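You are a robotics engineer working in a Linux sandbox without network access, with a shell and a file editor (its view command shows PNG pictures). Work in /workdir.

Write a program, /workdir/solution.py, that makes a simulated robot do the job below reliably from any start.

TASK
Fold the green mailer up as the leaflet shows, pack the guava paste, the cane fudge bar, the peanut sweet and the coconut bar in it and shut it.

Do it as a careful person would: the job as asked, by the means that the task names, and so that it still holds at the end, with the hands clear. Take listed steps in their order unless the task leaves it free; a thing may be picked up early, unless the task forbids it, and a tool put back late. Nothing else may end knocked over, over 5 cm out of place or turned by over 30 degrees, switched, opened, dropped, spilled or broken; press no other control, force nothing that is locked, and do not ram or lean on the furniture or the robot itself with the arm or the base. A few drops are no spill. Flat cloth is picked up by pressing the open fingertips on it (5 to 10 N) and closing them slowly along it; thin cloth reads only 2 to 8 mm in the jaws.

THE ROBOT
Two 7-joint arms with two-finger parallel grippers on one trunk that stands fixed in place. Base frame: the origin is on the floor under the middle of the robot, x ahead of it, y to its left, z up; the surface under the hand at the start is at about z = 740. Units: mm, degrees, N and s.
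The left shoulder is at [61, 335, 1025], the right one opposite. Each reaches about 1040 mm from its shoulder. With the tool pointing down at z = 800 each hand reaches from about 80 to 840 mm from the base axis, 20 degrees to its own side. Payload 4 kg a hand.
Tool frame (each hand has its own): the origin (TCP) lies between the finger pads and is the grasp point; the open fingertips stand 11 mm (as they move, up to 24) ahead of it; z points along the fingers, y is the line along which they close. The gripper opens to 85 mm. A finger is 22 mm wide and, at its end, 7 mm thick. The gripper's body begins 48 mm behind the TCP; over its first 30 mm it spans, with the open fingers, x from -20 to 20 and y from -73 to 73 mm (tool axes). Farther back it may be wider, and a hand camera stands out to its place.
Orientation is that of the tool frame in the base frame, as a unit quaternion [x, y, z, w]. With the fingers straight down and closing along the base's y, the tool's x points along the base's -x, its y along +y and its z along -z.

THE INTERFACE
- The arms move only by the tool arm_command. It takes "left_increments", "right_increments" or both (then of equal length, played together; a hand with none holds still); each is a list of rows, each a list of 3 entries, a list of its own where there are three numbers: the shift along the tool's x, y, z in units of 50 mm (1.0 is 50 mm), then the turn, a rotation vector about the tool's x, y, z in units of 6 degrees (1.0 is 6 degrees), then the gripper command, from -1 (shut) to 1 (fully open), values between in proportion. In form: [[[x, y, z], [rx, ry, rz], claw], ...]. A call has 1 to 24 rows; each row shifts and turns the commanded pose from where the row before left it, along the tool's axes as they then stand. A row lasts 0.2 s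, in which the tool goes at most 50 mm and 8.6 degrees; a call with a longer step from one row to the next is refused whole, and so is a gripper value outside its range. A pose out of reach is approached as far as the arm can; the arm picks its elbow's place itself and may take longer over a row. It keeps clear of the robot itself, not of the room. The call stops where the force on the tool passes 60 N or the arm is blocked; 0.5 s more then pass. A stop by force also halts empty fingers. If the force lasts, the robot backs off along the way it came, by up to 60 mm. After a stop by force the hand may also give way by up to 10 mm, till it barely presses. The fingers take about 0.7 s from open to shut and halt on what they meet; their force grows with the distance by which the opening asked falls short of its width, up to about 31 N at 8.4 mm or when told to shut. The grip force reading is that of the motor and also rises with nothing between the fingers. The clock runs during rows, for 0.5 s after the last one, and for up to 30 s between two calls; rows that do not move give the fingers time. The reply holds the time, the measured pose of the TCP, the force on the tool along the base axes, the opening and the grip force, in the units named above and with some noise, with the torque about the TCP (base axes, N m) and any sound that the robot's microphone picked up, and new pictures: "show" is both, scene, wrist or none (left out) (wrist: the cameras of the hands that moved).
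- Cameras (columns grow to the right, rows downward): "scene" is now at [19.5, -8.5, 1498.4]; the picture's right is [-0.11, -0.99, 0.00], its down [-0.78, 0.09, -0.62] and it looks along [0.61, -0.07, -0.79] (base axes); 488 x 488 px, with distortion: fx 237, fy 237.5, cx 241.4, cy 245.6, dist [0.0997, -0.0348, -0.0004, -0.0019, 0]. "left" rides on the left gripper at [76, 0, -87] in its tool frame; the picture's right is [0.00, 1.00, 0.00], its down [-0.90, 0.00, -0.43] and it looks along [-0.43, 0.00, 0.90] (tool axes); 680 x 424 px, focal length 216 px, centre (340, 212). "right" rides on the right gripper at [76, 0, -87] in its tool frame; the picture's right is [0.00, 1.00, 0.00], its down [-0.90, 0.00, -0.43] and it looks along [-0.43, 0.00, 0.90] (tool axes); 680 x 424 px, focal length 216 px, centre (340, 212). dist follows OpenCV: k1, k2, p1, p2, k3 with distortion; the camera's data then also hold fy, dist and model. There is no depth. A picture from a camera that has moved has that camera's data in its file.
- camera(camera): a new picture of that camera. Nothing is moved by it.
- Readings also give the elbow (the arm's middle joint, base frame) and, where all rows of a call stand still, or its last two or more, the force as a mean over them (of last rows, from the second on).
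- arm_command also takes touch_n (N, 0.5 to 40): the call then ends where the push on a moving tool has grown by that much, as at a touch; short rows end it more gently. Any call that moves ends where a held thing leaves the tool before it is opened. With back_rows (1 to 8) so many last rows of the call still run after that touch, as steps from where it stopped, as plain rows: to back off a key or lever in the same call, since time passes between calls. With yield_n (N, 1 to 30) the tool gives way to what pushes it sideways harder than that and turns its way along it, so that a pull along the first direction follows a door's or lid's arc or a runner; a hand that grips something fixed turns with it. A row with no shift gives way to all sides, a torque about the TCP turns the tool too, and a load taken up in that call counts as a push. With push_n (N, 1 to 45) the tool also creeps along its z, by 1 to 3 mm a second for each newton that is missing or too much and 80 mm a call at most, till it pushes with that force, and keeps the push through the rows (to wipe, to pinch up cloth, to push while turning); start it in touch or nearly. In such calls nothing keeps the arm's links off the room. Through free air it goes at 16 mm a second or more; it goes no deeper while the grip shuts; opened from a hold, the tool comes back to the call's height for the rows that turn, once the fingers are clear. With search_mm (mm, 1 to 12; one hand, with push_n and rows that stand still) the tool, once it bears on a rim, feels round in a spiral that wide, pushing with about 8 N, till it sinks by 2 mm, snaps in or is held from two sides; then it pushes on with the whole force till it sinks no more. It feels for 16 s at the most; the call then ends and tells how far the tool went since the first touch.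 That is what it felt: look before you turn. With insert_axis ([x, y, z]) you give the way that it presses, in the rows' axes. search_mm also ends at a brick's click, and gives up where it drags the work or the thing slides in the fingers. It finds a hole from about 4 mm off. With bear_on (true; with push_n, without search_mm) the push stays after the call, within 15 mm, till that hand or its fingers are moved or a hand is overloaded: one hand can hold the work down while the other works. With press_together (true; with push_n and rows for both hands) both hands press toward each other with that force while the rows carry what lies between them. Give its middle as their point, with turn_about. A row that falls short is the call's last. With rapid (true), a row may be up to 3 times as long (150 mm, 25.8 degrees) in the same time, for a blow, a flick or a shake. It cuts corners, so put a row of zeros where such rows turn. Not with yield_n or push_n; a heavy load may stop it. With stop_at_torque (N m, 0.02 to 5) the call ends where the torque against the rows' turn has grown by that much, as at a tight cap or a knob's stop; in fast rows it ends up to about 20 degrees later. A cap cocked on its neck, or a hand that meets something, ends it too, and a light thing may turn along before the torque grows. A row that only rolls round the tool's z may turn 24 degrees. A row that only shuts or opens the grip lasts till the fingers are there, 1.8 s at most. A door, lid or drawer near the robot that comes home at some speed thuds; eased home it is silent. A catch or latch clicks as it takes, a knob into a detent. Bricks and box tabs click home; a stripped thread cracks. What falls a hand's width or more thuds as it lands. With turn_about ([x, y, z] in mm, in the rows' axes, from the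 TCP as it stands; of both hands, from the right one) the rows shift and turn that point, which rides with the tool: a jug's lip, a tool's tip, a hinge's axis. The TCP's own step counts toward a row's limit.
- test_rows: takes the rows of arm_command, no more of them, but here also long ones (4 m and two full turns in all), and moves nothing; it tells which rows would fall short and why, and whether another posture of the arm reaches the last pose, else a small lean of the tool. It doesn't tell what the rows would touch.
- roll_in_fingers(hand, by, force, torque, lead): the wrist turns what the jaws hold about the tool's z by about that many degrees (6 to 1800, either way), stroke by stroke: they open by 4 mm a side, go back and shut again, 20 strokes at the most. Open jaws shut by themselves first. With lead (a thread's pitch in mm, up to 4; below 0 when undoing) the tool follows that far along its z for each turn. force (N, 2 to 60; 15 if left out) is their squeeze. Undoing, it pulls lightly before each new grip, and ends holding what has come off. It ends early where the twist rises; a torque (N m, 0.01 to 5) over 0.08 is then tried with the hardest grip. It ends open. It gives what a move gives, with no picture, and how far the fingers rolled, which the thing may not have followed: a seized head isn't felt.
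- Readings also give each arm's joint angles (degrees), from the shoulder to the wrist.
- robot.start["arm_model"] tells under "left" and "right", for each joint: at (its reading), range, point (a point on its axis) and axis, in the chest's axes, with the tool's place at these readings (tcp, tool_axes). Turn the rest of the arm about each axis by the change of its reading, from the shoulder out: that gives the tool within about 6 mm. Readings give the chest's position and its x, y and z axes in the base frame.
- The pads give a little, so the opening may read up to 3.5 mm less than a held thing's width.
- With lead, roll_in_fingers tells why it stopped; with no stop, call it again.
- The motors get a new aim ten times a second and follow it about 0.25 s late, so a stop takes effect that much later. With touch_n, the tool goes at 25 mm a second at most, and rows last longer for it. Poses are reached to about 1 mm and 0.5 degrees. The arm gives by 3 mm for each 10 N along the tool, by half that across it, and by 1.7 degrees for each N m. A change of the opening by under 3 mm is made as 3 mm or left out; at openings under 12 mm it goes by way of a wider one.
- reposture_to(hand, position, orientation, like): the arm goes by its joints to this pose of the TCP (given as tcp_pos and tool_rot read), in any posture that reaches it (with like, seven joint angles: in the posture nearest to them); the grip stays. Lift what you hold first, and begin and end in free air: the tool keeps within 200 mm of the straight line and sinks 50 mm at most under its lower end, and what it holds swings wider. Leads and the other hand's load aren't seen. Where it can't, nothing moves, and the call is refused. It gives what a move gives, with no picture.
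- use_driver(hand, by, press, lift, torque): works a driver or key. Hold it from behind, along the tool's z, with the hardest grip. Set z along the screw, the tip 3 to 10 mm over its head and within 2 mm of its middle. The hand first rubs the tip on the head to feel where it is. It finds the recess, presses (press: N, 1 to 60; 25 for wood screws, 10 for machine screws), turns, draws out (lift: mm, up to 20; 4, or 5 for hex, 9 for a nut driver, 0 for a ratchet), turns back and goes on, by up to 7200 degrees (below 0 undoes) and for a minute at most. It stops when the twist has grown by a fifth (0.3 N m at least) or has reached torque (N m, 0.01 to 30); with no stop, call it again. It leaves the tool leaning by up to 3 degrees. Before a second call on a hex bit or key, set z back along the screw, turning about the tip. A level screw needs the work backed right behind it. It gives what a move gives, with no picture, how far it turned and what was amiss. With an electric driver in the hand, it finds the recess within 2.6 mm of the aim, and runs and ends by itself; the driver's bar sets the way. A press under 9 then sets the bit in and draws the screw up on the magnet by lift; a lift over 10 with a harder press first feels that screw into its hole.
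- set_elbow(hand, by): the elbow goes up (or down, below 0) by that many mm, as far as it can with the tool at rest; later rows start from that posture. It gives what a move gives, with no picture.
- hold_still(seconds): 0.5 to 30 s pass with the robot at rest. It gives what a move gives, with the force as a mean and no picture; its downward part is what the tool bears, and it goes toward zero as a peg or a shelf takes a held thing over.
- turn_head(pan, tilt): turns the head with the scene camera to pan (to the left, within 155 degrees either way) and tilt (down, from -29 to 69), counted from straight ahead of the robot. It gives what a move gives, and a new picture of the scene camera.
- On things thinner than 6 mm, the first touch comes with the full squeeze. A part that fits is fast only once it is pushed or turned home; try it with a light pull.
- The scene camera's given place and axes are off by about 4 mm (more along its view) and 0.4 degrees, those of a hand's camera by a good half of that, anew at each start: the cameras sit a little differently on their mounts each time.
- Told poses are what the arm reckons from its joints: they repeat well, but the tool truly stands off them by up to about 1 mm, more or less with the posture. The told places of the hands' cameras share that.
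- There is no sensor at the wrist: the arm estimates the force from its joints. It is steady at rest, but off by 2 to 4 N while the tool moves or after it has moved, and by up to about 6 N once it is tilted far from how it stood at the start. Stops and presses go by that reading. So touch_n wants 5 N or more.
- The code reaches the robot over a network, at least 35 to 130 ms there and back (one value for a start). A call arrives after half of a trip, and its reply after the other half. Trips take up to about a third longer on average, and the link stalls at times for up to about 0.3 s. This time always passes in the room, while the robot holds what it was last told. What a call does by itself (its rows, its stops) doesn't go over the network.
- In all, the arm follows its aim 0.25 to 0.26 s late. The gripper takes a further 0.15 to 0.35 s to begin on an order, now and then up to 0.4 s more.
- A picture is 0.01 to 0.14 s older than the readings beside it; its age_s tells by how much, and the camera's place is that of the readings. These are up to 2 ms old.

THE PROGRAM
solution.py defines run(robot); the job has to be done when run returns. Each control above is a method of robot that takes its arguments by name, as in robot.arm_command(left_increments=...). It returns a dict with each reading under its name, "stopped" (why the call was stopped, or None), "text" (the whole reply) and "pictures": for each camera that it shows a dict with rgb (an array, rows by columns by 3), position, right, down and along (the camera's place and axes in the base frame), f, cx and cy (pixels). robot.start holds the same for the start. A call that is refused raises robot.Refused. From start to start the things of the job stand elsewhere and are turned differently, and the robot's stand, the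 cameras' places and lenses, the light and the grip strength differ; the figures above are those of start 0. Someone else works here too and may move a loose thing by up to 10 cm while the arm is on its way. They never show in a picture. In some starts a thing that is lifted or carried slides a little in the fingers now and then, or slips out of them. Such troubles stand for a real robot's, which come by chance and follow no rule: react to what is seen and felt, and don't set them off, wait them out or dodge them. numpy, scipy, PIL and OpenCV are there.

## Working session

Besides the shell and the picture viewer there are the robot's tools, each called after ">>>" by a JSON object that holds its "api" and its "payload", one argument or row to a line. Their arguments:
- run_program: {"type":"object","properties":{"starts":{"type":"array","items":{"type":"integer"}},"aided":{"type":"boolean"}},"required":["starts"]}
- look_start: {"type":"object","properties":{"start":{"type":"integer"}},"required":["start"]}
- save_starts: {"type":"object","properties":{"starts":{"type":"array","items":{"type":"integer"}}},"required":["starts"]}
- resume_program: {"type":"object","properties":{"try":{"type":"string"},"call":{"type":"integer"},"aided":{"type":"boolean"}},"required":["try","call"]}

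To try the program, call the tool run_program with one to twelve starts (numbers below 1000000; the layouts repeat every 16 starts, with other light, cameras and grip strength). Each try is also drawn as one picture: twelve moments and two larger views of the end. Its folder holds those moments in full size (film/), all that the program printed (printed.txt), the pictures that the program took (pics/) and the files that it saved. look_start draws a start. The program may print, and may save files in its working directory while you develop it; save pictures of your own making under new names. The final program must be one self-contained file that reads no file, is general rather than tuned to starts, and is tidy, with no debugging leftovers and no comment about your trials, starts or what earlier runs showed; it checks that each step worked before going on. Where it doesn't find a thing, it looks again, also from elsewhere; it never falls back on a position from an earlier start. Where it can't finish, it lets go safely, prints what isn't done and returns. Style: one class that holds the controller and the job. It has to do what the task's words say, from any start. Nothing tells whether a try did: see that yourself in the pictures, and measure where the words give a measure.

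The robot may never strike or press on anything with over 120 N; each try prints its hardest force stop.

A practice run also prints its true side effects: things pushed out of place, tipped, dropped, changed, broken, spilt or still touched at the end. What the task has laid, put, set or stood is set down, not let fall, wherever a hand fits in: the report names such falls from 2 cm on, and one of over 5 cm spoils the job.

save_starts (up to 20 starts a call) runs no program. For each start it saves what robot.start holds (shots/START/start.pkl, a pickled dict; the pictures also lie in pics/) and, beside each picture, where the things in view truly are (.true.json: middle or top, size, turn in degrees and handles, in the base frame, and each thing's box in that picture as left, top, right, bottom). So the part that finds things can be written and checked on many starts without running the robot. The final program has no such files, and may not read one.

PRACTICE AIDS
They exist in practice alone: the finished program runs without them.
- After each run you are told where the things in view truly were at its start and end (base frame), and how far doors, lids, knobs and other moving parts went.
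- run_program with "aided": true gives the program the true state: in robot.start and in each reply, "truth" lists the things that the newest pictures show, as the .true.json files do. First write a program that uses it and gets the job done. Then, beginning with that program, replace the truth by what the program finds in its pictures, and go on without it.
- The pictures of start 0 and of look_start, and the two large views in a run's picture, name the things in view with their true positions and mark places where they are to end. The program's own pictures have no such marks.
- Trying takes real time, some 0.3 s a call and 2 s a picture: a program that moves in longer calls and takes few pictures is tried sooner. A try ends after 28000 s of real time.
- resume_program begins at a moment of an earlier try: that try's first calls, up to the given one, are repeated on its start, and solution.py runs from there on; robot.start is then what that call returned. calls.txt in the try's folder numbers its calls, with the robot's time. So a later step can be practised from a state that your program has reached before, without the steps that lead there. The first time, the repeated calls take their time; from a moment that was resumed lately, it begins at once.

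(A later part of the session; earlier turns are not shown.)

View /workdir/tmp/m_058_before.png

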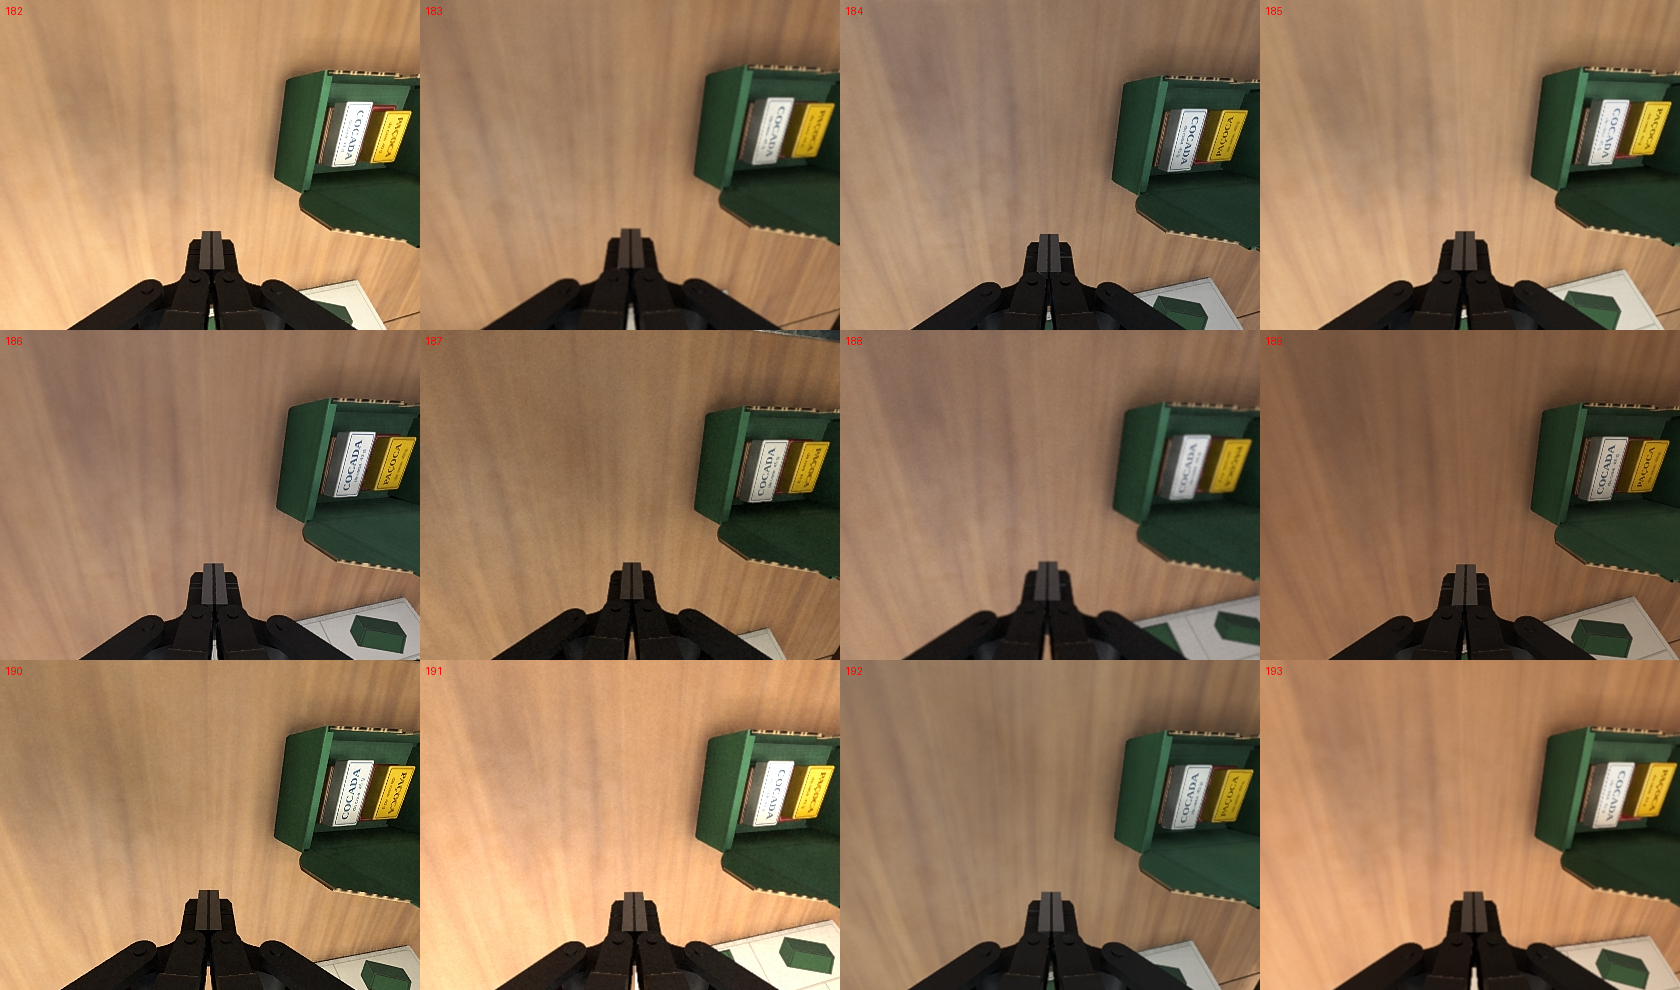

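View /workdir/tmp/m_058_after.png

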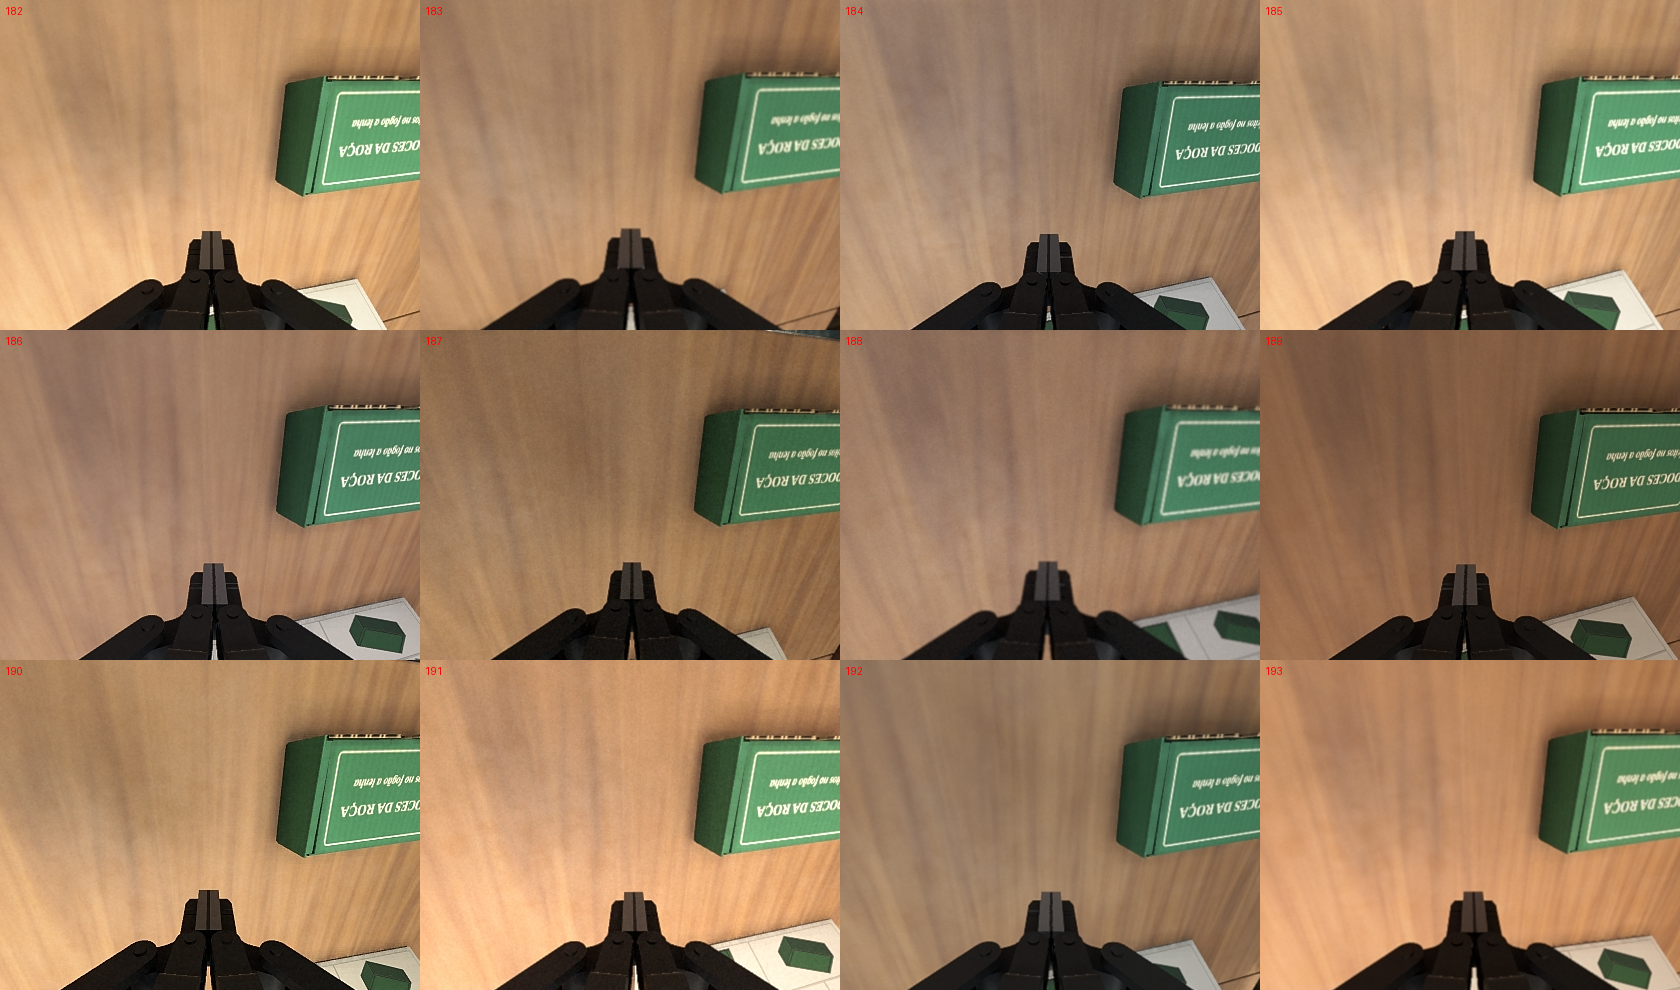

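View /workdir/runs/058_start187/film.png

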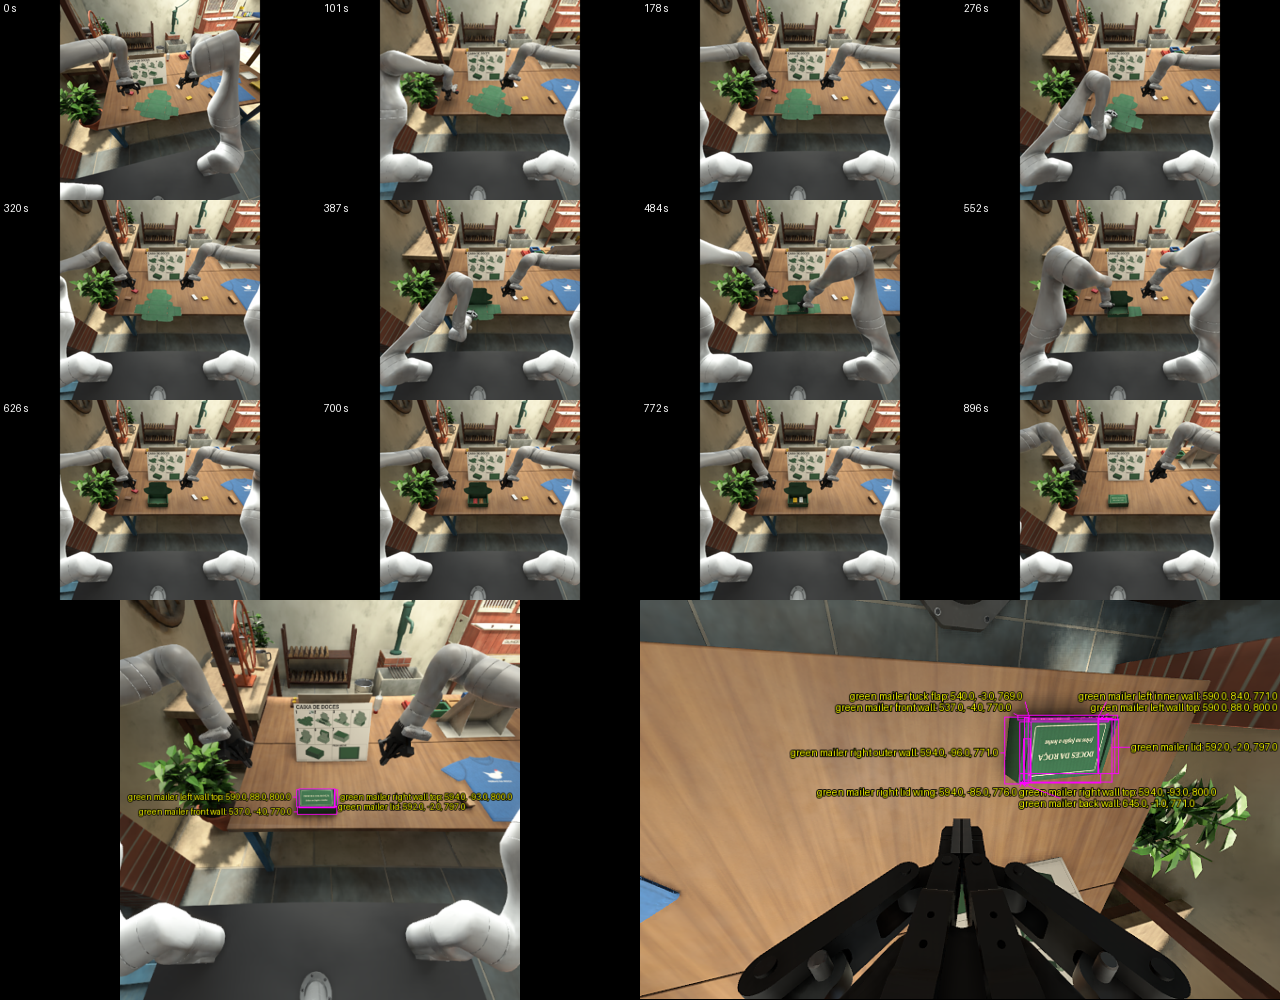

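```bash
cd /workdir && cat src/e_job.py
```

```text
    # ---------------------------------------------------------------- surveying the table

    def scan(self, spread=220):
        """Pictures of the table from both hands, first of its near half, then, turned round, of its far half."""
        views = []
        for x, z, tilt, yaw in ((560, 1030, 0, 0), (660, 975, -12, 179)):
            turned = {k: rot([0, 1, 0], tilt) @ rot(UP, -k * yaw) @ DOWN for k in HANDS}
            self.move_both({k: [([x, -spread * k, z], turned[k], 85)] for k in HANDS}, rest=2)
            views += [self.picture(camera) for camera in CAMERAS]
        self.move_both({k: [([540, -280 * k, 1030], DOWN)] for k in HANDS})
        return views

    def find_sweets(self, names, views=None):
        """Note where these sweets lie on the table, looking from other places for those not seen."""
        for spread in (220, 380, 130):
            views = views or self.scan(spread)
            for name in names:
                self.sweets[name] = self.sight([view for view in views if view['camera'] != 'scene'], name,
                                               (self.edge[0] + 260, 0), (240, 560))
            self.table_views, views = views, None
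            names = [name for name in names if self.sweets[name] is None]
            if not names:
                return
        raise RuntimeError('not found: ' + ', '.join(names))

    def survey(self):
        """Find the flat mailer, which also shows how the cameras sit, then the table's edge and the sweets."""
        self.state = self.robot.turn_head(pan=0, tilt=52)
        self.go_home()
        views = self.scan()
        self.box = np.array([610.0, 0, 0])
        self.search(views, 220, 180)
        self.fit(views)
        doubt = self.fit(views, calibrate=True)
        green, wood = self.cover([view for view in views if view['camera'] != 'scene'], [self.box])[:, 0]
        if doubt > 3 or green < 0.3 or wood > 0.1 * green:
            raise RuntimeError('the mailer is not found')
        self.edge = self.find_edge(views[1:3])
        if self.edge is None:
            raise RuntimeError("the table's edge is not found")
        self.find_sweets(list(SWEETS), views)

    def at_edge(self, inset):
        """The box pose square to the table's edge, lid away from the robot, its middle so far from the edge."""
        return np.array([self.edge[0] + inset, 0, -90 - np.degrees(np.arctan(self.edge[1]))])

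    def station(self):
        """The box pose at which it is packed and shut."""
        return np.array([max(590, self.edge[0] + 80), 0, -90])

    def off(self, pose):
        """How far (mm) the box is from a pose; along the table's edge counts less."""
        return np.linalg.norm(np.r_[self.box[:2] - pose[:2], wrap(self.box[2] - pose[2])] * [1, 0.4, 2])

    # ---------------------------------------------------------------- handling the sweets

    @staticmethod
    def grasp(pose, lean, height, size, opening=None):
        """The waypoint whose fingertips, once closed to size, stand so high over the table at pose (x, y, yaw)."""
        level = rot(UP, pose[2]) @ DOWN
        orientation = level @ rot([0, 1, 0], -lean)
        tip = np.array([*pose[:2], TABLE + height + 11 * sind(abs(lean))]) + 3 * level[:, 0]
        return tip - orientation[:, 2] * reach(size), orientation, opening

    def possible(self, k, name, pose, lean, size, box):
        """Whether hand k reaches a grasp, clear of the other sweets and of the open box (a pose, or None)."""
        position, orientation, _ = self.grasp(pose, lean, 3, size)
        wrist = position - WRIST * orientation[:, 2] - SHOULDER * [1, -k, 1]
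        if max(np.linalg.norm(wrist + up) for up in (0, 100 * UP, -110 * orientation[:, 2])) > ARM:
            return False
        fingers = [(x, side * (min(85, size + 30) / 2 + 5), 14, 8) for x in (-6, 6) for side in (1, -1)]
        balls = np.array(HAND_SHAPE + fingers)
        centres = position + balls[:, :3] @ orientation.T - [0, 0, TABLE]
        blocks = [(other, (0, 0, 0), np.array(SWEETS[key][:3]) * [0.5, 0.5, 1])
                  for key, other in self.sweets.items() if key != name and other is not None]
        blocks += [(box, *block) for block in OPEN_BOX if box is not None]
        for place, middle, half in blocks:
            local = (centres - [*place[:2], 0]) @ rot(UP, place[2]) - middle
            if (np.linalg.norm(np.maximum(np.abs(local) - half, 0), axis=1) < balls[:, 3]).any():
                return False
        return True

    def plan_grasp(self, name, pose, box, to_pack=True):
        """Hand, turn from the sweet's length, lean and width of a grasp, or None. To pack, it is across the width."""
        k = 1 if pose[1] < (0 if box is None else box[1]) else -1
        leans, turns, yaws = ((12,), (0, 180), (-165, 20)) if to_pack else (
            (12, -12, 24, -24, 34, -34), (0, 180, 90, 270), (-255, 10))
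        for lean in leans:
            for turn in turns:
                size, yaw = SWEETS[name][turn % 180 == 0], (k * (pose[2] + turn) - yaws[0]) % 360 + yaws[0]
                if yaw <= yaws[1] and self.possible(k, name, (*pose[:2], k * yaw), lean, size, box):
                    return k, k * yaw - pose[2], lean, size
        return None

    def lane(self, k, x, y):
        """The nearest place to x, y at which hand k may turn as it likes beside the open box."""
        middle = self.box[1] if self.angles['outer', k] else 0
        return np.array([x, middle - k * max(255, k * (middle - y))])

    def travel(self, k, goal, lean, height, size, opening=None, **options):
        """Go to a grasp (x, y, yaw) by the lane beside the box. The hand turns where the arm has room to."""
        def at(place, yaw=goal[2]):
            return self.grasp((*place[:2], yaw), lean, height, size, opening)

        x, y, z = self.aim[k][0]
        way = [(np.r_[self.lane(k, x, y), z],)]
        if not np.allclose(at(goal)[1], self.aim[k][1], atol=0.15):
            corner = self.lane(k, min(x, 600), y)
            way += [(np.r_[corner, z],), *[at(corner, yaw) for yaw in np.linspace(self.yaw(k), goal[2], 4)[1:]]]
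        return self.move(k, *way, at(self.lane(k, *goal[:2])), at(goal), **options)

    def yaw(self, k):
        """The hand's yaw, counted the way that its wrist is free to turn."""
        orientation = self.aim[k][1]
        return k * ((k * np.degrees(np.arctan2(-orientation[0, 1], orientation[1, 1])) + 290) % 360 - 290)

    def retire(self, k):
        """Take the hand up and into its lane, facing ahead."""
        self.move(k, self.raised(k, max(0, TABLE + 125 - self.aim[k][0][2])))
        self.travel(k, np.r_[self.lane(k, min(self.aim[k][0][0], 600), 0), 0], 0, 125, 0)

    def take(self, name, plan):
        """Pick a sweet up, looking at it on the way down, in glare from beside. Returns whether the hand has it."""
        k, turn, lean, size = plan
        opening, pose = min(85, size + 30), self.sweets[name]

        def over(height, opening=None):
            return self.grasp(pose + [0, 0, turn], lean, height, size, opening)

        def hover(distance):
            position, orientation, _ = over(3)
            return position - orientation[:, 2] * distance, orientation, opening

        def glance():
            return self.sight([self.picture(HANDS[k])], name, pose[:2], (130, 130))

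        self.move(k, self.raised(k, max(0, TABLE + 120 - self.aim[k][0][2])))
        above = np.r_[pose[:2] + hover(110)[0][:2] - hover(0)[0][:2], pose[2] + turn]
        self.travel(k, above, lean, 110 * cosd(lean), size, opening, rest=1)
        for distance in (40, 0):
            seen = glance()
            for aside in ([0, -70 * k, 0], [-70, 0, 0]):
                if seen is None:
                    self.move(k, hover(110), (hover(110)[0] + aside,), rest=1)
                    seen = glance()
                    self.move(k, hover(110))
            change = None if seen is None else np.r_[seen[:2] - pose[:2], wrap(seen[2] - pose[2], 180)]
            if seen is None or np.abs(change).max() > 15:
                self.sweets[name] = seen
                self.move(k, hover(110))
                return False
            pose = pose + change
            self.move(k, hover(distance), step=25, rest=1)
        self.sweets[name] = None
        self.move(k, *[over(3, size + 6)] * 3, over(3, size - 3), rest=4)
        if abs(self.width(k) - size) < 4 and self.move(k, over(32), step=10, rest=1, loaded=True):
            if self.width(k) > size - 2.4:
                return True
        self.release(k, size + 20)
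        return False

    def release(self, k, opening):
        self.move(k, (None, None, min(85, opening)), rest=3)
        self.move(k, self.raised(k, max(20, TABLE + 125 - self.aim[k][0][2])), step=25, rest=1)

    def shift_sweet(self, name, keep_off, box):
        """Set a sweet down on the nearest bare spot from which it can be packed, clear of the points to keep off."""
        start = self.sweets[name]
        plan = self.plan_grasp(name, start, box, to_pack=False)
        if plan is None:
            raise RuntimeError(f'the {name} is out of reach')
        k, turn, lean, size = plan
        xs, ys = np.arange(self.edge[0], 780, 10), -k * np.arange(210.0, 540, 10)
        bare = np.max([self.from_above(view, 'wood', xs, ys, 0) for view in self.table_views], 0) > 0.5
        bare |= np.hypot(xs[:, None] - start[0], ys - start[1]) < 70
        bare = cv2.erode(bare.astype(np.uint8), np.ones((9, 9)), borderValue=0)
        keep_off = np.vstack([keep_off, *[self.zone([(-35, 35, -30, 30)], pose) for other, pose in self.sweets.items()
                                          if other != name and pose is not None]])
        places = sorted((np.array([xs[i], ys[j], start[2]]) for i, j in np.argwhere(bare)),
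                        key=lambda place: np.linalg.norm(place - start))
        for place in places:
            if (np.linalg.norm(keep_off - place[:2], axis=1).min() > 55
                    and self.possible(k, name, place + [0, 0, turn], lean, size, box)
                    and all(self.plan_grasp(name, place + [12, 12 * k, yaw], self.station() if box is None else box)
                            for yaw in (-6, 6))):
                break
        else:
            raise RuntimeError(f'there is no free place for the {name}')
        if self.take(name, plan):
            goal = place + [0, 0, turn]
            if (self.travel(k, goal, lean, 32, size, step=25, loaded=True)
                    and self.move(k, self.grasp(goal, lean, 3, size), step=8, loaded=True)):
                self.sweets[name] = place
            self.release(k, size + 16)

    def pack_sweet(self, name, plan):
        """Put a sweet in the box, across it, on the lower of the two piles."""
        k, _, lean, size = plan
        side = min(self.piles, key=self.piles.get)
        u, floor = 29 * side, self.piles[side]

        def place(u, v):
            return np.r_[self.at(u, v, 0)[:2], self.box[2] + 90]

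        def carry(u, v, height, step):
            return self.move(k, self.grasp(place(u, v), lean, height, size), step=step, loaded=True)

        if not self.take(name, plan):
            return
        carried = self.travel(k, place(255 * k, -20), lean, 32, size, step=30, loaded=True)
        if carried:
            self.look(-k)
        carried = (carried and carry(150 * k, -20, 32, 30) and carry(140 * k, -15, 72, 30) and carry(u, 2, 72, 30)
                   and carry(u, 2, floor + 17, 20) and carry(u, 2, floor + 3, 6) and self.width(k) > size - 2.4)
        self.release(k, size + 7)
        views, side = [self.picture(HANDS[k])], 1 if self.local(k)[0] > 0 else -1
        if not carried:  # it has slipped out, onto the table or into the box
            self.sweets[name] = self.sight(views, name, self.aim[k][0][:2], (90, 110))
        if carried or (self.sweets[name] is None and abs(self.local(k)[0]) < 120
                       and self.sight(views, name, self.box[:2], (40, 75), self.piles[side]) is not None):
            self.packed.append(name)
            self.piles[side] += SWEETS[name][2]
        self.move(k, self.grasp(place(255 * k, -20), lean, 120, size))

    def pack(self):
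        for name in SWEETS:
            for _ in range(12):
                if name in self.packed:
                    break
                if self.sweets[name] is None:
                    self.find_sweets([name])
                pose = self.sweets[name]
                k = 1 if pose[1] < self.box[1] else -1
                self.retire(-k)
                self.watch(-k)
                plan = self.plan_grasp(name, pose, self.box)
                if plan is not None:
                    self.pack_sweet(name, plan)
                elif np.linalg.norm(pose[:2] - self.box[:2]) < 160:  # the box leaves the hand no room
                    self.retire(k)
                    self.carry_box(self.box + [0, 80 * k, 0])
                else:
                    self.shift_sweet(name, self.zone([(-170, 170, -150, 330)], self.box), self.box)
            if name not in self.packed:
                raise RuntimeError(f'the {name} is not in the box')

    # ---------------------------------------------------------------- bringing the blank to the table's edge

    @staticmethod
    def zone(rectangles, pose):
        """Points of the table all over these rectangles (u from, u to, v from, v to) at a pose."""
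        points = [(u, v) for u0, u1, v0, v1 in rectangles
                  for u in np.linspace(u0, u1, 25) for v in np.linspace(v0, v1, 25)]
        return points @ rot(UP, pose[2])[:2, :2].T + pose[:2]

    def route(self, goal):
        """Poses through which the blank slides. A wide turn is made where little of it hangs over the edge."""
        turn = wrap(goal[2] - self.box[2])
        yaws = self.box[2] + np.linspace(0, turn, int(abs(turn) / 12) + 2)
        turning = [np.r_[[self.edge[0] + 175, 0] - rot(UP, yaw)[:2, :2] @ PIVOT, yaw] for yaw in yaws]
        return [self.box, *(turning if abs(turn) > 40 else []), np.r_[goal[:2], yaws[-1]]]

    def clear_way(self, stops):
        """Shift the sweets that are in the way of the blank or the hands, or awkward to take once the box stands."""
        poses = [pose for a, b in zip(stops, stops[1:]) for pose in np.linspace(a, b, 8)]
        swept = np.vstack([self.rim[1][::2, :2] @ rot(UP, pose[2])[:2, :2].T + pose[:2] for pose in poses])
        keep_off = np.vstack([swept, self.zone(WORK_ZONE, stops[-1])])
        shifted = False
        for name, (length, width, *_) in SWEETS.items():
            for _ in range(12):
                if self.sweets[name] is None:
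                    self.find_sweets([name])
                pose = self.sweets[name]
                local = np.abs((keep_off - pose[:2]) @ rot(UP, pose[2])[:2, :2])
                in_the_way = (local < [length / 2 + 8, width / 2 + 8]).all(1).any()
                if not in_the_way and self.plan_grasp(name, pose, self.station()):
                    break
< truncated lines 278-524 >
        def over(angle, radius, lean):
            return self.finger_at(k, 93 - radius * sind(angle), 59 + radius * cosd(angle), lean, 48, 7)

        if not self.overhangs(k):
            raise RuntimeError("the side does not overhang the table's edge")
        self.move(k, under(250, 70), under(243, 14), step=30)
        self.move(k, under(240, -12), under(224, -28), step=10)
        self.move(k, under(204, -28), under(200, 15), outside(20, 102, 40, v=-38), outside(35, 102, 40, v=-28),
                  outside(50, 104, 40, v=-20), outside(65, 107, 45), outside(80, 109, 48), outside(90, 109, 50),
                  step=15)
        self.move(k, outside(90, 109, 50, 48), step=9, rest=2)
        self.move(k, over(15, 49, 46), over(30, 47, 39), over(45, 45, 31), over(60, 43, 22), over(75, 42, 14), step=10)

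    def raise_side(self, k):
        """Raise a side that has sprung half open with one finger, the other finger standing over its inner wall."""
        def outside(angle, lean, opening=80, away=0):
            radius = 50 + away
            return self.finger_at(k, 93 + radius * cosd(angle) + SKIN * sind(angle),
                                  SKIN + radius * sind(angle) - SKIN * cosd(angle), lean, opening, -opening)

        self.move(k, self.tip_at(215 * k, -12, 110, self.lean(k, 50), 80), outside(14, 55, away=35))
        self.move(k, outside(22, 55), outside(40, 55), outside(60, 50), outside(75, 46), outside(90, 42), step=12)
        self.move(k, outside(90, 36, 64), outside(88, 28, 52), self.finger_at(k, 56, 66, 16, 48, 0), step=8, turn=4)

    def roll_in(self, k):
        """Roll the inner wall of the raised side k down and pinch it against the outer wall."""
        def within(u, h, opening, lean=0):
            return self.finger_at(k, u, h, lean, opening, 0)

        self.clicks = 0
        self.set_side(k, 90, 90, 90)
        self.move(k, within(56, 59, 48, 8), within(56, 48, 48, 4), step=10)
        self.move(k, within(55, 35, 44), within(56, 23, 41), step=6, rest=1)
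        self.move(k, within(62, 16, 34), within(69, 12, 26), step=4, rest=2)
        if self.pose(k)[0][2] - self.aim[k][0][2] > 9:
            raise RuntimeError('the inner wall is caught')
        self.move(k, within(77, 13, 18), step=4, rest=2)
        for h in (14, 14, 16, 18, 13, 20):  # rising eases the inner wall's tabs along the floor
            self.move(k, within(89.5, h, 0), step=5, rest=4)
            if self.width(k) < 11.5:
                break
        if not 6 < self.width(k) < 11.5:
            raise RuntimeError('the side wall does not close')
        self.move(k, (None, None, 44), rest=4)
        self.move(k, self.raised(k, 72))

    def seat(self, k):
        """Press on the side wall's top until its tabs click into their slots."""
        pressing = self.lean(k, 10)
        self.move(k, self.tip_at(88 * k, -8, 80, pressing), rest=3)
        for v, depth in ((-8, 49), (-24, 45), (16, 45), (-8, 40)):
            self.move(k, *[self.tip_at(88 * k, v, h, pressing) for h in (70, 64, 56, depth)], step=8, rest=2)
            self.move(k, self.tip_at(88 * k, v, 80, pressing))
            if self.clicks >= 2:
                return
        raise RuntimeError("the side wall's tabs do not click home")

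    def side_wall(self, k):
        outer = self.angles['outer', k]
        if outer < 90:
            (self.raise_side if outer else self.lift_side)(k)
            self.roll_in(k)
        self.seat(k)

    def astride(self, k, h, opening):
        return self.at(89.5 * k, -8, h + TIP), self.lean(k), opening

    def pinch_wall(self, k):
        """Hold the box down by a finished side wall."""
        self.move(k, self.astride(k, 85, 36), rest=2)
        self.move(k, self.astride(k, 35, 36), self.astride(k, 35, 0), step=25, rest=3)
        if not 6 < self.width(k) < 13:
            raise RuntimeError('the side wall is not between the fingers')
        self.move(k, self.astride(k, 31, 0))

    def move_box(self, goal):
        """Move the box to a pose by its pinched left wall."""
        self.move(-1, self.astride(-1, 40, 0))
        self.box = goal
        self.move(-1, self.astride(-1, 40, 0), self.astride(-1, 34, 0), step=25)

    def review_side(self, k):
        """With both hands clear, see whether side k lies flat, has sprung half open or stands."""
        self.watch(1, -1, check=[('outer', k)])
        outer = self.angles['outer', k]
        self.set_side(k, *((0, 0, 0) if outer < 25 else (outer, 40, 45) if outer < 80 else (90, 90, 90)))
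        self.look(1, -1)

    def left_side(self):
        if not self.inside(1):
            self.review_side(-1)
            if not self.angles['outer', -1]:
                self.overhang()
            elif not self.upright():
                self.square()
        self.hold(1)
        self.side_wall(-1)

    def right_side(self):
        if not self.inside(1):
            self.review_side(1)
        self.pinch_wall(-1)
        if self.inside(1):
            self.let_go(1)
        self.watch(1)
        if not self.angles['outer', 1] and not self.overhangs(1):
            self.move_box(self.at_edge(17))
            self.move(-1, self.astride(-1, 31, 0))
            self.look(1)
        self.side_wall(1)

    def carry_box(self, goal):
        """Carry the box to a pose by its left wall and let go of it."""
        if self.grip[-1] > 0 or self.width(-1) < 6:
            self.watch(1, -1)
            self.pinch_wall(-1)
        self.move(1, self.raised(1, 40), self.tip_at(260, -10, 140, self.lean(1, 15)))
        self.move_box(goal)
        self.move(-1, self.astride(-1, 34, 40), rest=4)
        self.move(-1, self.astride(-1, 130, 40), self.tip_at(-230, -20, 130, self.lean(-1), 40))
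        self.go_home()
        self.watch(1, -1)
        if self.off(goal) > 20:
            raise RuntimeError('the box is not where it was to go')

    # ---------------------------------------------------------------- shutting the lid

    @staticmethod
    def lid_axes(angle):
        """The lid's hinge, the way along the lid from it and the lid's inward normal."""
        return np.array([[0, 54, 59.25], [0, -sind(angle), cosd(angle)], [0, -cosd(angle), -sind(angle)]])

    def tool_axes(self, x, z):
        return self.axes() @ np.column_stack([x, np.cross(z, x), z])

    def on_wing(self, k, fold, lid, height=68, opening=0, sink=3):
        """The waypoint at a wing. The sink keeps the box flat on the table, so that the sweets don't slide forward."""
        hinge, along, inward = self.lid_axes(lid)
        wing = np.array([k * cosd(fold), 0, 0]) + inward * sind(fold)
        point = hinge + [83 * k, 0, -sink] + wing * 26 + along * (height + TIP)
        return self.at(*point), self.tool_axes(-wing, -along), opening

    def on_tuck(self, fold, u=66, opening=0):
        hinge, along, inward = self.lid_axes(HALF_SHUT)
        tuck = along * cosd(fold) + inward * sind(fold)
        point = hinge + along * 105 + tuck * 41 + [u + TIP, 0, 0]
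        return self.at(*point), self.tool_axes(-tuck, [-1, 0, 0]), opening

    def brace(self, lid, back=1, up=0):
        """The left hand lying on the lid with its fingertips behind the back wall, so that lid and box both stay."""
        hinge, along, inward = self.lid_axes(lid - 36)
        point = hinge + [0, back, up] - inward * 11.5 + along * (TIP - 17)
        return self.at(*point), self.tool_axes([1, 0, 0], -along), 0

    def edge_at(self, point, into, orientation):
        """The waypoint at which the fingertips' leading edge, going along into, is at a point."""
        x, y, _ = orientation.T @ self.axes() @ into
        return self.at(*point) - orientation @ [11 * np.tanh(3 * x), 7 * np.tanh(3 * y), TIP], orientation, 0

    def has_card(self, k):
        return 1.2 < self.width(k) < 6

    def fold_wings(self):
        """Pinch both wings, fold them in and lean the lid by them until they are inside the walls."""
        lid, folds = self.angles['lid'], {k: self.angles['wing', k] for k in HANDS}
        self.move_both({k: [self.on_wing(k, folds[k], lid, 125, 40)] for k in HANDS})
        self.move_both({k: [self.on_wing(k, folds[k], lid, 68, opening, sink=0) for opening in (40, 0)] for k in HANDS},
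                       step=20, rest=4)
        if not all(map(self.has_card, HANDS)):
            raise RuntimeError('a wing is not between the fingers')
        self.angles.update(zip(LID, (30, self.angles['tuck'], 84, 84)))  # as they spring back if let go
        self.move_both({k: [self.on_wing(k, fold, lid) for fold in np.linspace(folds[k], 93, 9)] for k in HANDS},
                       turn=6)
        self.move_both({k: [self.on_wing(k, 93, angle) for angle in np.linspace(lid, HALF_SHUT, 9)[1:]]
                        + [self.on_wing(k, 90, HALF_SHUT)] for k in HANDS}, turn=4, rest=2)
        if not all(map(self.has_card, HANDS)):
            raise RuntimeError('a wing has slipped from the fingers')

    def leave_wing(self, k):
        self.move(k, self.on_wing(k, 90, HALF_SHUT, 68, 16), rest=3)
        self.move(k, self.on_wing(k, 90, HALF_SHUT, 125, 16), step=20)

    def brace_lid(self):
        above = self.brace(HALF_SHUT, 25, 60)
        self.move(-1, self.shifted(-1, -70, 0, 0), (self.at(-170, 10, 190), *above[1:]),
                  (above[0] + self.axes() @ [-100, 0, 20],), above)
        self.move(-1, self.brace(HALF_SHUT, 12, 8), self.brace(HALF_SHUT), step=15)

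    def fold_tuck(self):
        """The right hand takes the tuck flap and folds it, while the left changes over to bracing the lid."""
        start = self.angles['tuck']
        self.leave_wing(1)
        self.move(1, self.shifted(1, 70, 0, 0), self.on_tuck(start, 130, 50))
        self.move(1, self.on_tuck(start, 66, 50), self.on_tuck(start), step=20, rest=4)
        if not self.has_card(1):
            raise RuntimeError('the tuck flap is not between the fingers')
        self.leave_wing(-1)
        self.brace_lid()
        self.angles['tuck'] = 60
        self.move(1, *map(self.on_tuck, np.linspace(start, 95, 13)[1:]), turn=2, rest=5)
        self.move(1, *map(self.on_tuck, np.linspace(95, 58, 5)[1:]), turn=3)
        self.move(1, self.on_tuck(58, 66, 24), rest=3)
        self.move(1, self.on_tuck(58, 130, 24))

    def close_lid(self):
        """A fingertip steers the tuck flap inside the front wall as the lid comes down."""
        steering = self.lean(1, 58, -40, 130)

        def on_flap(lid, fold, radius=45):
            hinge, along, inward = self.lid_axes(lid)
            normal = inward * cosd(fold) - along * sind(fold)
            point = hinge + along * 105 + (along * cosd(fold) + inward * sind(fold)) * radius - normal * SKIN
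            return self.edge_at(point, normal, steering)

        self.move(1, (self.at(150, -90, 170), steering, 0), on_flap(HALF_SHUT, 10))
        self.move(1, *[on_flap(HALF_SHUT, fold, min(45, 72 - 0.295 * fold)) for fold in range(40, 121, 10)], step=8)
        self.move_both({1: [on_flap(60, 120, 36), on_flap(64, 118, 33), on_flap(69, 112, 27)],
                        -1: [self.brace(60), self.brace(64), self.brace(69)]}, step=12)
        self.move(1, self.shifted(1, 15, -25, 10), self.shifted(1, 120, -30, 30))
        self.move(-1, self.brace(76), self.brace(83), self.brace(88), turn=3)
        self.move(-1, self.brace(80, 10, 25), self.brace(HALF_SHUT, 0, 60))

    def press_lid(self, k, orientation):
        """Press the lid home near its front edge, until the fingertips bear on it at the height of a shut lid."""
        def on_lid(u, h):
            return self.touch((u, -28, h), -UP, orientation)

        for u, depth in ((0, 48), (-40, 43), (40, 43), (0, 38)):  # the deeper the aim, the harder the press
            self.move(k, on_lid(u, 115), on_lid(u, 85))
            self.move(k, on_lid(u, depth), step=5, rest=5)
            height = depth + self.pose(k)[0][2] - self.aim[k][0][2]
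            self.move(k, on_lid(u, 60), on_lid(u, 115), step=25)
            if abs(height - SHUT_HEIGHT) < 3.5:
                return
        raise RuntimeError('the lid does not go home')

    def shut(self):
        """Shut the lid, going on from how far its wings and its flap are seen to be folded."""
        self.watch(1, -1, check=LID)
        if self.off(self.station()) > 20:
            self.carry_box(self.station())
        self.move_both({k: [(self.at(260 * k, 0, 300),)] for k in HANDS})
        for k in HANDS:
            self.reposture(k, self.on_wing(k, 0, 0)[1], ELBOW_OUT_CAMERA_IN)
        if self.angles['lid'] < 70:
            if self.angles['tuck'] < 30:
                self.fold_wings()
                self.fold_tuck()
            else:
                self.brace_lid()
            self.close_lid()
        self.angles.update(dict.fromkeys(LID, 90))
        self.press_lid(-1, self.brace(HALF_SHUT)[1])
        self.go_home()
        self.watch(1, -1, check=LID)
        if min(self.angles[name] for name in LID) < 80:
            raise RuntimeError('the lid is not shut')
        if self.angles['back'] + self.angles['lid'] < 178.5:
            self.press_lid(1, self.lean(1, 15))
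        self.move_both({k: [(self.at(260 * k, 0, 280),)] for k in HANDS})

    # ---------------------------------------------------------------- the whole job

    def steps(self):
        return [('finding the things', self.survey),
                ("bringing the mailer to the table's edge", self.position),
                ('raising the back wall', self.back_wall),
                ('raising the front wall', self.front_wall),
                ('turning the right ears in', lambda: self.ears(1)),
                ('turning the left ears in', lambda: self.ears(-1)),
                ('squaring the walls', self.square),
                ('sliding the box out', self.overhang),
                ('rolling the left side in', self.left_side),
                ('rolling the right side in', self.right_side),
                ('moving the box back from the edge', lambda: self.carry_box(self.station())),
                ('packing the sweets', self.pack),
                ('shutting the lid', self.shut)]

    def attempt(self, what, step):
        """Do a step; after trouble, clear the hands and try it again."""
        for _ in range(3):
            try:
                step()
                return True
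            except (RuntimeError, self.robot.Refused) as trouble:
                print(f'Trouble in {what}: {trouble}')
            try:
                self.withdraw()
            except (RuntimeError, self.robot.Refused) as trouble:
                print(f'Trouble in clearing the hands: {trouble}')
        return False

    def work(self):
        steps = self.steps()
        for index, (what, step) in enumerate(steps):
            if not self.attempt(what, step):
                print('Not done: ' + '; '.join(what for what, _ in steps[index:]))
                return
        print('The mailer is folded, packed and shut.')


def run(robot):
    Job(robot).work()
```

```bash
cd /workdir && sed -n 278,420p src/e_job.py
```

```text
                self.shift_sweet(name, keep_off, None)
                self.retire(1 if pose[1] < 0 else -1)
                shifted = True
            else:
                raise RuntimeError(f'the {name} stays in the way')
        return shifted

    def drag(self, stops):
        """Slide the mailer through these poses under both hands, pulling on until the arms' give is made up."""
        poses = [pose for a, b in zip([self.box, *stops], stops)
                 for pose in np.linspace(a, b, int(np.linalg.norm((b - a) * [1, 1, 2.5]) / 15) + 2)[1:]]
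        tips = {k: self.local(k)[:2] for k in HANDS}
        ways = {k: [(np.r_[pose[:2] + rot(UP, pose[2])[:2, :2] @ tips[k], self.aim[k][0][2]],) for pose in poses]
                for k in HANDS}
        self.move_both(ways)
        for _ in range(4):
            behind = {k: (ways[k][-1][0] - self.pose(k)[0]) * [1, 1, 0] for k in HANDS}
            if max(map(np.linalg.norm, behind.values())) < 1.5:
                break
            self.move_both({k: [(self.aim[k][0] + behind[k],)] for k in HANDS})
        self.move_both({k: [(np.r_[self.pose(k)[0][:2], self.aim[k][0][2]],)] for k in HANDS})
        self.box = stops[-1]

    def slide(self, tips, stops):
        """Press on the flat blank at tips and drag it, for as long as the fingertips stay where they were put."""
        self.move_both({k: [self.tip_at(*tips[k], 60, DOWN), self.tip_at(*tips[k], 12, DOWN)] for k in HANDS})
        self.move_both({k: [self.tip_at(*tips[k], -6, DOWN)] for k in HANDS}, step=8)
        for _ in range(4):
            self.look(1, -1)
            if self.off(stops[-1]) < 2.5 or max(np.linalg.norm(self.local(k)[:2] - tips[k]) for k in HANDS) > 14:
                break
            self.drag(stops)
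            stops = stops[-1:]
        self.move_both({k: [self.raised(k, 20), self.raised(k, 125)] for k in HANDS})

    def position(self):
        """Slide the blank to where its front wall overhangs the table's edge."""
        goal = self.at_edge(50)
        for _ in range(12):
            self.move_both({k: [([self.edge[0] + 150, -215 * k, 930], rot([1, 0, 0], 15 * k) @ DOWN, 0)]
                            for k in HANDS}, rest=1)
            self.look(1, -1)
            stops = self.route(goal)
            if self.clear_way(stops):
                continue
            if self.off(goal) < 4:
                return self.go_home()
            yaw, middle = stops[-1][2], [0, 24]
            if len(stops) > 2:
                stops = [stop for stop in stops[:-1] if abs(stop[2] - stops[0][2]) < 75]
                yaw, middle = (stops[0][2] + stops[-1][2]) / 2, [0, 10]
            self.slide({k: rot(UP, -yaw)[:2, :2] @ [0, -105 * k] + middle for k in HANDS}, stops[1:])
        raise RuntimeError('the mailer does not slide to its place')

    # ---------------------------------------------------------------- folding the walls

    def watch(self, *hands, check=()):
        """Take these hands to their perches and look."""
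        self.move_both({k: [self.perch(k)] for k in hands}, rest=1)
        return self.look(*hands, check=check)

    def press(self, k, u, v, orientation, depth=18, above=30):
        """Hold the base down with the shut fingertips; the arm's spring makes some 30 N of the depth."""
        self.move(k, self.touch((u, v, above), -UP, orientation), self.touch((u, v, 8), -UP, orientation))
        self.move(k, self.touch((u, v, 2 * SKIN - depth), -UP, orientation), step=10)
        if self.pose(k)[0][2] - self.aim[k][0][2] < depth / 2:
            raise RuntimeError('the hand does not bear on the mailer')

    def inside(self, k):
        return abs(self.local(k)[0]) < 80

    def hold(self, k, aside=True):
        """Hold the base down between the walls: aside, to leave the other hand room, or else clear of the ears."""
        u, orientation = (28, self.lean(k, 18, -25)) if aside else (14, self.lean(k, 11, -45))
        self.move(k, self.raised(k, max(0, TABLE + (40 if self.inside(k) else 110) - self.aim[k][0][2])))
        self.press(k, u * k, 5, orientation, depth=17, above=20 if self.inside(k) else 70)

    def let_go(self, k):
        self.move(k, self.drawn_back(k, 110), self.touch((200 * k, -10, 130), -UP, self.lean(k, 15)))

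    def back_wall(self):
        """Rock the blank on the table's edge to get a finger under the lid, and lift lid and wall with it."""
        self.watch(1, -1, check=['back'])
        if self.angles['back'] > 65:
            return
        if self.angles['back'] < 20 and self.off(self.at_edge(50)) > 9:
            self.position()
            self.watch(1, -1)
        low, middle, high = self.lean(1, 62, 10, -80), self.lean(1, 50, 30, -60), self.lean(1, 30, 30, -30)
        rocking = self.lean(-1, 20, -90)

        def behind(angle, u, radius, orientation):
            normal = np.array([0, -sind(angle), cosd(angle)])
            point = np.array([u, 54 + radius * cosd(angle), SKIN + radius * sind(angle)]) - SKIN * normal
            return self.touch(point, normal, orientation)

        self.move_both({-1: [self.touch((-15, -97, 30), -UP, rocking)],
                        1: [self.touch((175, 190, 70), -UP, low), self.touch((160, 186, 4), -UP, low)]})
        self.move(-1, self.touch((-15, -97, -11), -UP, rocking), step=8)
        self.move(1, self.touch((108, 176, 4), -UP, low), step=25)
        self.move(-1, self.touch((-15, -97, 30), -UP, rocking), step=15)
        self.press(-1, -42, -20, self.lean(-1, 57, -75, 15), above=40)
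        self.move(1, *[behind(angle, 105, 128, low) for angle in (20, 35, 50)], step=15)
        self.move(1, behind(65, 108, 128, low), behind(80, 108, 126, low), behind(95, 108, 122, middle), step=20)
        self.move(1, behind(105, 85, 100, middle), behind(115, 60, 70, high), behind(122, 45, 50, high),
                  *[behind(angle, 45, 46, high) for angle in (130, 145, 159)], step=15)
        self.wait(CREASE_TIME)
        self.move(1, behind(120, 45, 46, high), behind(100, 70, 46, middle), behind(85, 125, 50, middle),
                  behind(70, 175, 60, middle), step=20)
        self.angles['back'] = 85
        self.watch(1, check=['back'])
        if self.angles['back'] < 65:
            raise RuntimeError('the back wall does not stand')

    def front_wall(self):
        """Lift the overhanging front wall from below."""
        holding, pushing = self.lean(-1, 40, -5), self.lean(1, 35, -90)

        def corner(v, h):
            return self.at(28, v, h) - pushing @ [-11, 0, TIP], pushing

        def outside(angle):
            normal = np.array([0, sind(angle), cosd(angle)])
            point = np.array([28, -54 - 44 * cosd(angle), SKIN + 44 * sind(angle)]) - SKIN * normal
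            return self.touch(point, normal, pushing)

        if not self.inside(-1):
            self.watch(1, -1)
        self.move_both({-1: [self.raised(-1, 25), self.touch((-40, -10, 40), -UP, self.lean(-1, 35, -30)),
                             self.touch((-50, 17, 30), -UP, holding)],
                        1: [self.touch((150, -80, 110), -UP, self.lean(1, 10, -90)),
                            self.touch((28, -135, 40), -UP, pushing)]})
        self.press(-1, -50, 17, holding)
        self.move(1, corner(-122, 0), corner(-100, -28), step=20)
        self.move(1, corner(-92, -28), corner(-92, 14), *map(outside, (*range(45, 136, 15), 147, 157)), step=12)
        self.wait(CREASE_TIME)
        self.move(1, *map(outside, (120, 100, 80, 60)), step=20)
        self.move(1, self.raised(1, 70))
        self.hold(-1)
        self.angles['front'] = 86
        self.move(1, self.touch((200, -50, 125), -UP, self.lean(1, 20, -20)))
        self.watch(1, check=['front'])
        if self.angles['front'] < 65:
```

```bash
cd /workdir && ls runs/058_start187 runs/058_start187/film; ls runs/058_start187/pics | grep png | tr '\n' ' '; echo; awk 'NR>=150 && NR<=260' runs/058_start187/calls.txt | cut -c1-220
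```

```text
runs/058_start187:
calls.txt
film
film.png
pics
printed.txt
solution.py

runs/058_start187/film:
00_0s.png
01_101s.png
02_178s.png
03_276s.png
04_320s.png
05_387s.png
06_484s.png
07_552s.png
08_626s.png
09_700s.png
10_772s.png
11_896s.png
000_left.png 000_right.png 000_scene.png 001_scene.png 007_scene.png 008_left.png 009_right.png 013_scene.png 014_left.png 015_right.png 020_scene.png 021_right.png 022_left.png 027_left.png 029_left.png 047_left.png 049_left.png 066_right.png 068_right.png 083_scene.png 084_right.png 085_left.png 088_scene.png 089_right.png 090_left.png 094_scene.png 095_right.png 096_left.png 099_scene.png 100_right.png 101_left.png 104_scene.png 105_right.png 106_left.png 111_scene.png 112_right.png 113_left.png 116_scene.png 117_right.png 118_left.png 121_scene.png 122_right.png 123_left.png 127_scene.png 128_right.png 129_left.png 133_scene.png 134_right.png 135_left.png 138_scene.png 139_right.png 140_left.png 143_scene.png 144_right.png 145_left.png 149_scene.png 150_right.png 151_left.png 155_scene.png 156_right.png 157_left.png 160_scene.png 161_right.png 162_left.png 165_scene.png 166_right.png 167_left.png 171_scene.png 172_right.png 173_left.png 177_scene.png 178_right.png 179_left.png 183_scene.png 184_right.png 185_left.png 188_scene.png 189_right.png 190_left.png 193_scene.png 194_right.png 195_left.png 199_scene.png 200_right.png 201_left.png 205_scene.png 206_right.png 207_left.png 211_scene.png 212_right.png 213_left.png 216_scene.png 217_right.png 218_left.png 223_scene.png 224_right.png 225_left.png 240_scene.png 241_right.png 250_scene.png 251_right.png 252_left.png 254_scene.png 255_right.png 256_left.png 259_scene.png 260_right.png 261_left.png 268_scene.png 269_right.png 270_left.png 273_scene.png 274_right.png 275_left.png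 278_scene.png 279_right.png 280_left.png 286_scene.png 287_right.png 288_left.png 291_scene.png 292_right.png 293_left.png 296_scene.png 297_right.png 298_left.png 305_scene.png 306_right.png 307_left.png 311_scene.png 312_right.png 313_left.png 316_scene.png 317_right.png 318_left.png 323_scene.png 324_right.png 325_left.png 340_scene.png 341_right.png 356_scene.png 357_right.png 368_scene.png 369_right.png 375_scene.png 376_left.png 387_scene.png 388_left.png 398_scene.png 399_left.png 412_scene.png 413_left.png 438_scene.png 439_right.png 443_scene.png 444_right.png 471_scene.png 472_right.png 473_left.png 477_scene.png 478_right.png 481_left.png 483_left.png 488_scene.png 489_right.png 497_left.png 502_scene.png 503_right.png 506_left.png 508_left.png 513_scene.png 514_right.png 522_left.png 527_scene.png 528_left.png 531_right.png 533_right.png 538_scene.png 539_left.png 547_right.png 552_scene.png 553_left.png 557_right.png 559_right.png 565_scene.png 566_left.png 574_right.png 577_scene.png 578_right.png 579_left.png 616_scene.png 617_right.png 618_left.png 
150 195.8 s camera
151 196.9 s arm_command
152 197.7 s arm_command
153 198.4 s arm_command
154 198.5 s camera
155 198.6 s camera
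156 198.7 s camera
157 199.7 s arm_command
158 200.5 s arm_command
159 201.2 s arm_command
160 201.3 s camera
161 201.4 s camera
162 201.5 s camera
163 202.5 s arm_command
164 203.3 s arm_command
165 204.1 s arm_command
166 204.1 s camera
167 204.2 s camera
168 204.3 s camera
169 206.7 s arm_command
170 208.3 s arm_command
171 208.3 s camera
172 208.4 s camera
173 208.5 s camera
174 211.3 s arm_command
175 212.5 s arm_command
176 212.5 s camera
177 212.6 s camera
178 212.7 s camera
179 213.8 s arm_command
180 214.5 s arm_command
181 215.3 s arm_command
182 215.4 s camera
183 215.4 s camera
184 215.5 s camera
185 216.6 s arm_command
186 217.4 s arm_command
187 218.2 s arm_command
188 218.2 s camera
189 218.3 s camera
190 218.4 s camera
191 219.5 s arm_command
192 220.2 s arm_command
193 221.0 s arm_command
194 221.1 s camera
195 221.2 s camera
196 221.2 s camera
197 223.6 s arm_command
198 225.9 s arm_command
199 226.0 s camera
200 226.1 s camera
201 226.2 s camera
202 228.3 s arm_command
203 229.8 s reposture_to
204 231.2 s reposture_to
205 233.0 s arm_command
206 233.1 s camera
207 233.2 s camera
208 233.2 s camera
209 237.1 s arm_command
210 238.9 s arm_command
211 240.1 s arm_command
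212 241.2 s arm_command
213 243.6 s arm_command
214 244.8 s arm_command
215 247.7 s arm_command
216 249.8 s arm_command
217 253.2 s arm_command
218 269.7 s hold_still
219 272.9 s arm_command
220 275.7 s arm_command
221 275.8 s camera
222 275.8 s camera
223 277.7 s arm_command
224 278.5 s arm_command
225 280.2 s arm_command
226 282.2 s arm_command
227 283.0 s arm_command
228 285.3 s arm_command
229 286.8 s arm_command
230 289.9 s arm_command
231 290.0 s camera
232 290.2 s camera
233 290.3 s camera
234 292.3 s arm_command
235 292.4 s camera
236 292.5 s camera
237 292.6 s camera
238 295.1 s arm_command
239 296.2 s arm_command
240 296.3 s camera
241 296.4 s camera
242 296.4 s camera
243 298.4 s arm_command
244 299.2 s arm_command
245 299.9 s arm_command
246 300.7 s arm_command
247 301.4 s arm_command
248 302.2 s arm_command
249 302.3 s camera
250 302.4 s camera
251 302.4 s camera
252 304.8 s arm_command
253 307.1 s arm_command
254 307.1 s camera
255 307.2 s camera
256 307.3 s camera
257 309.6 s arm_command
258 310.8 s arm_command
259 310.9 s camera
260 310.9 s camera
```

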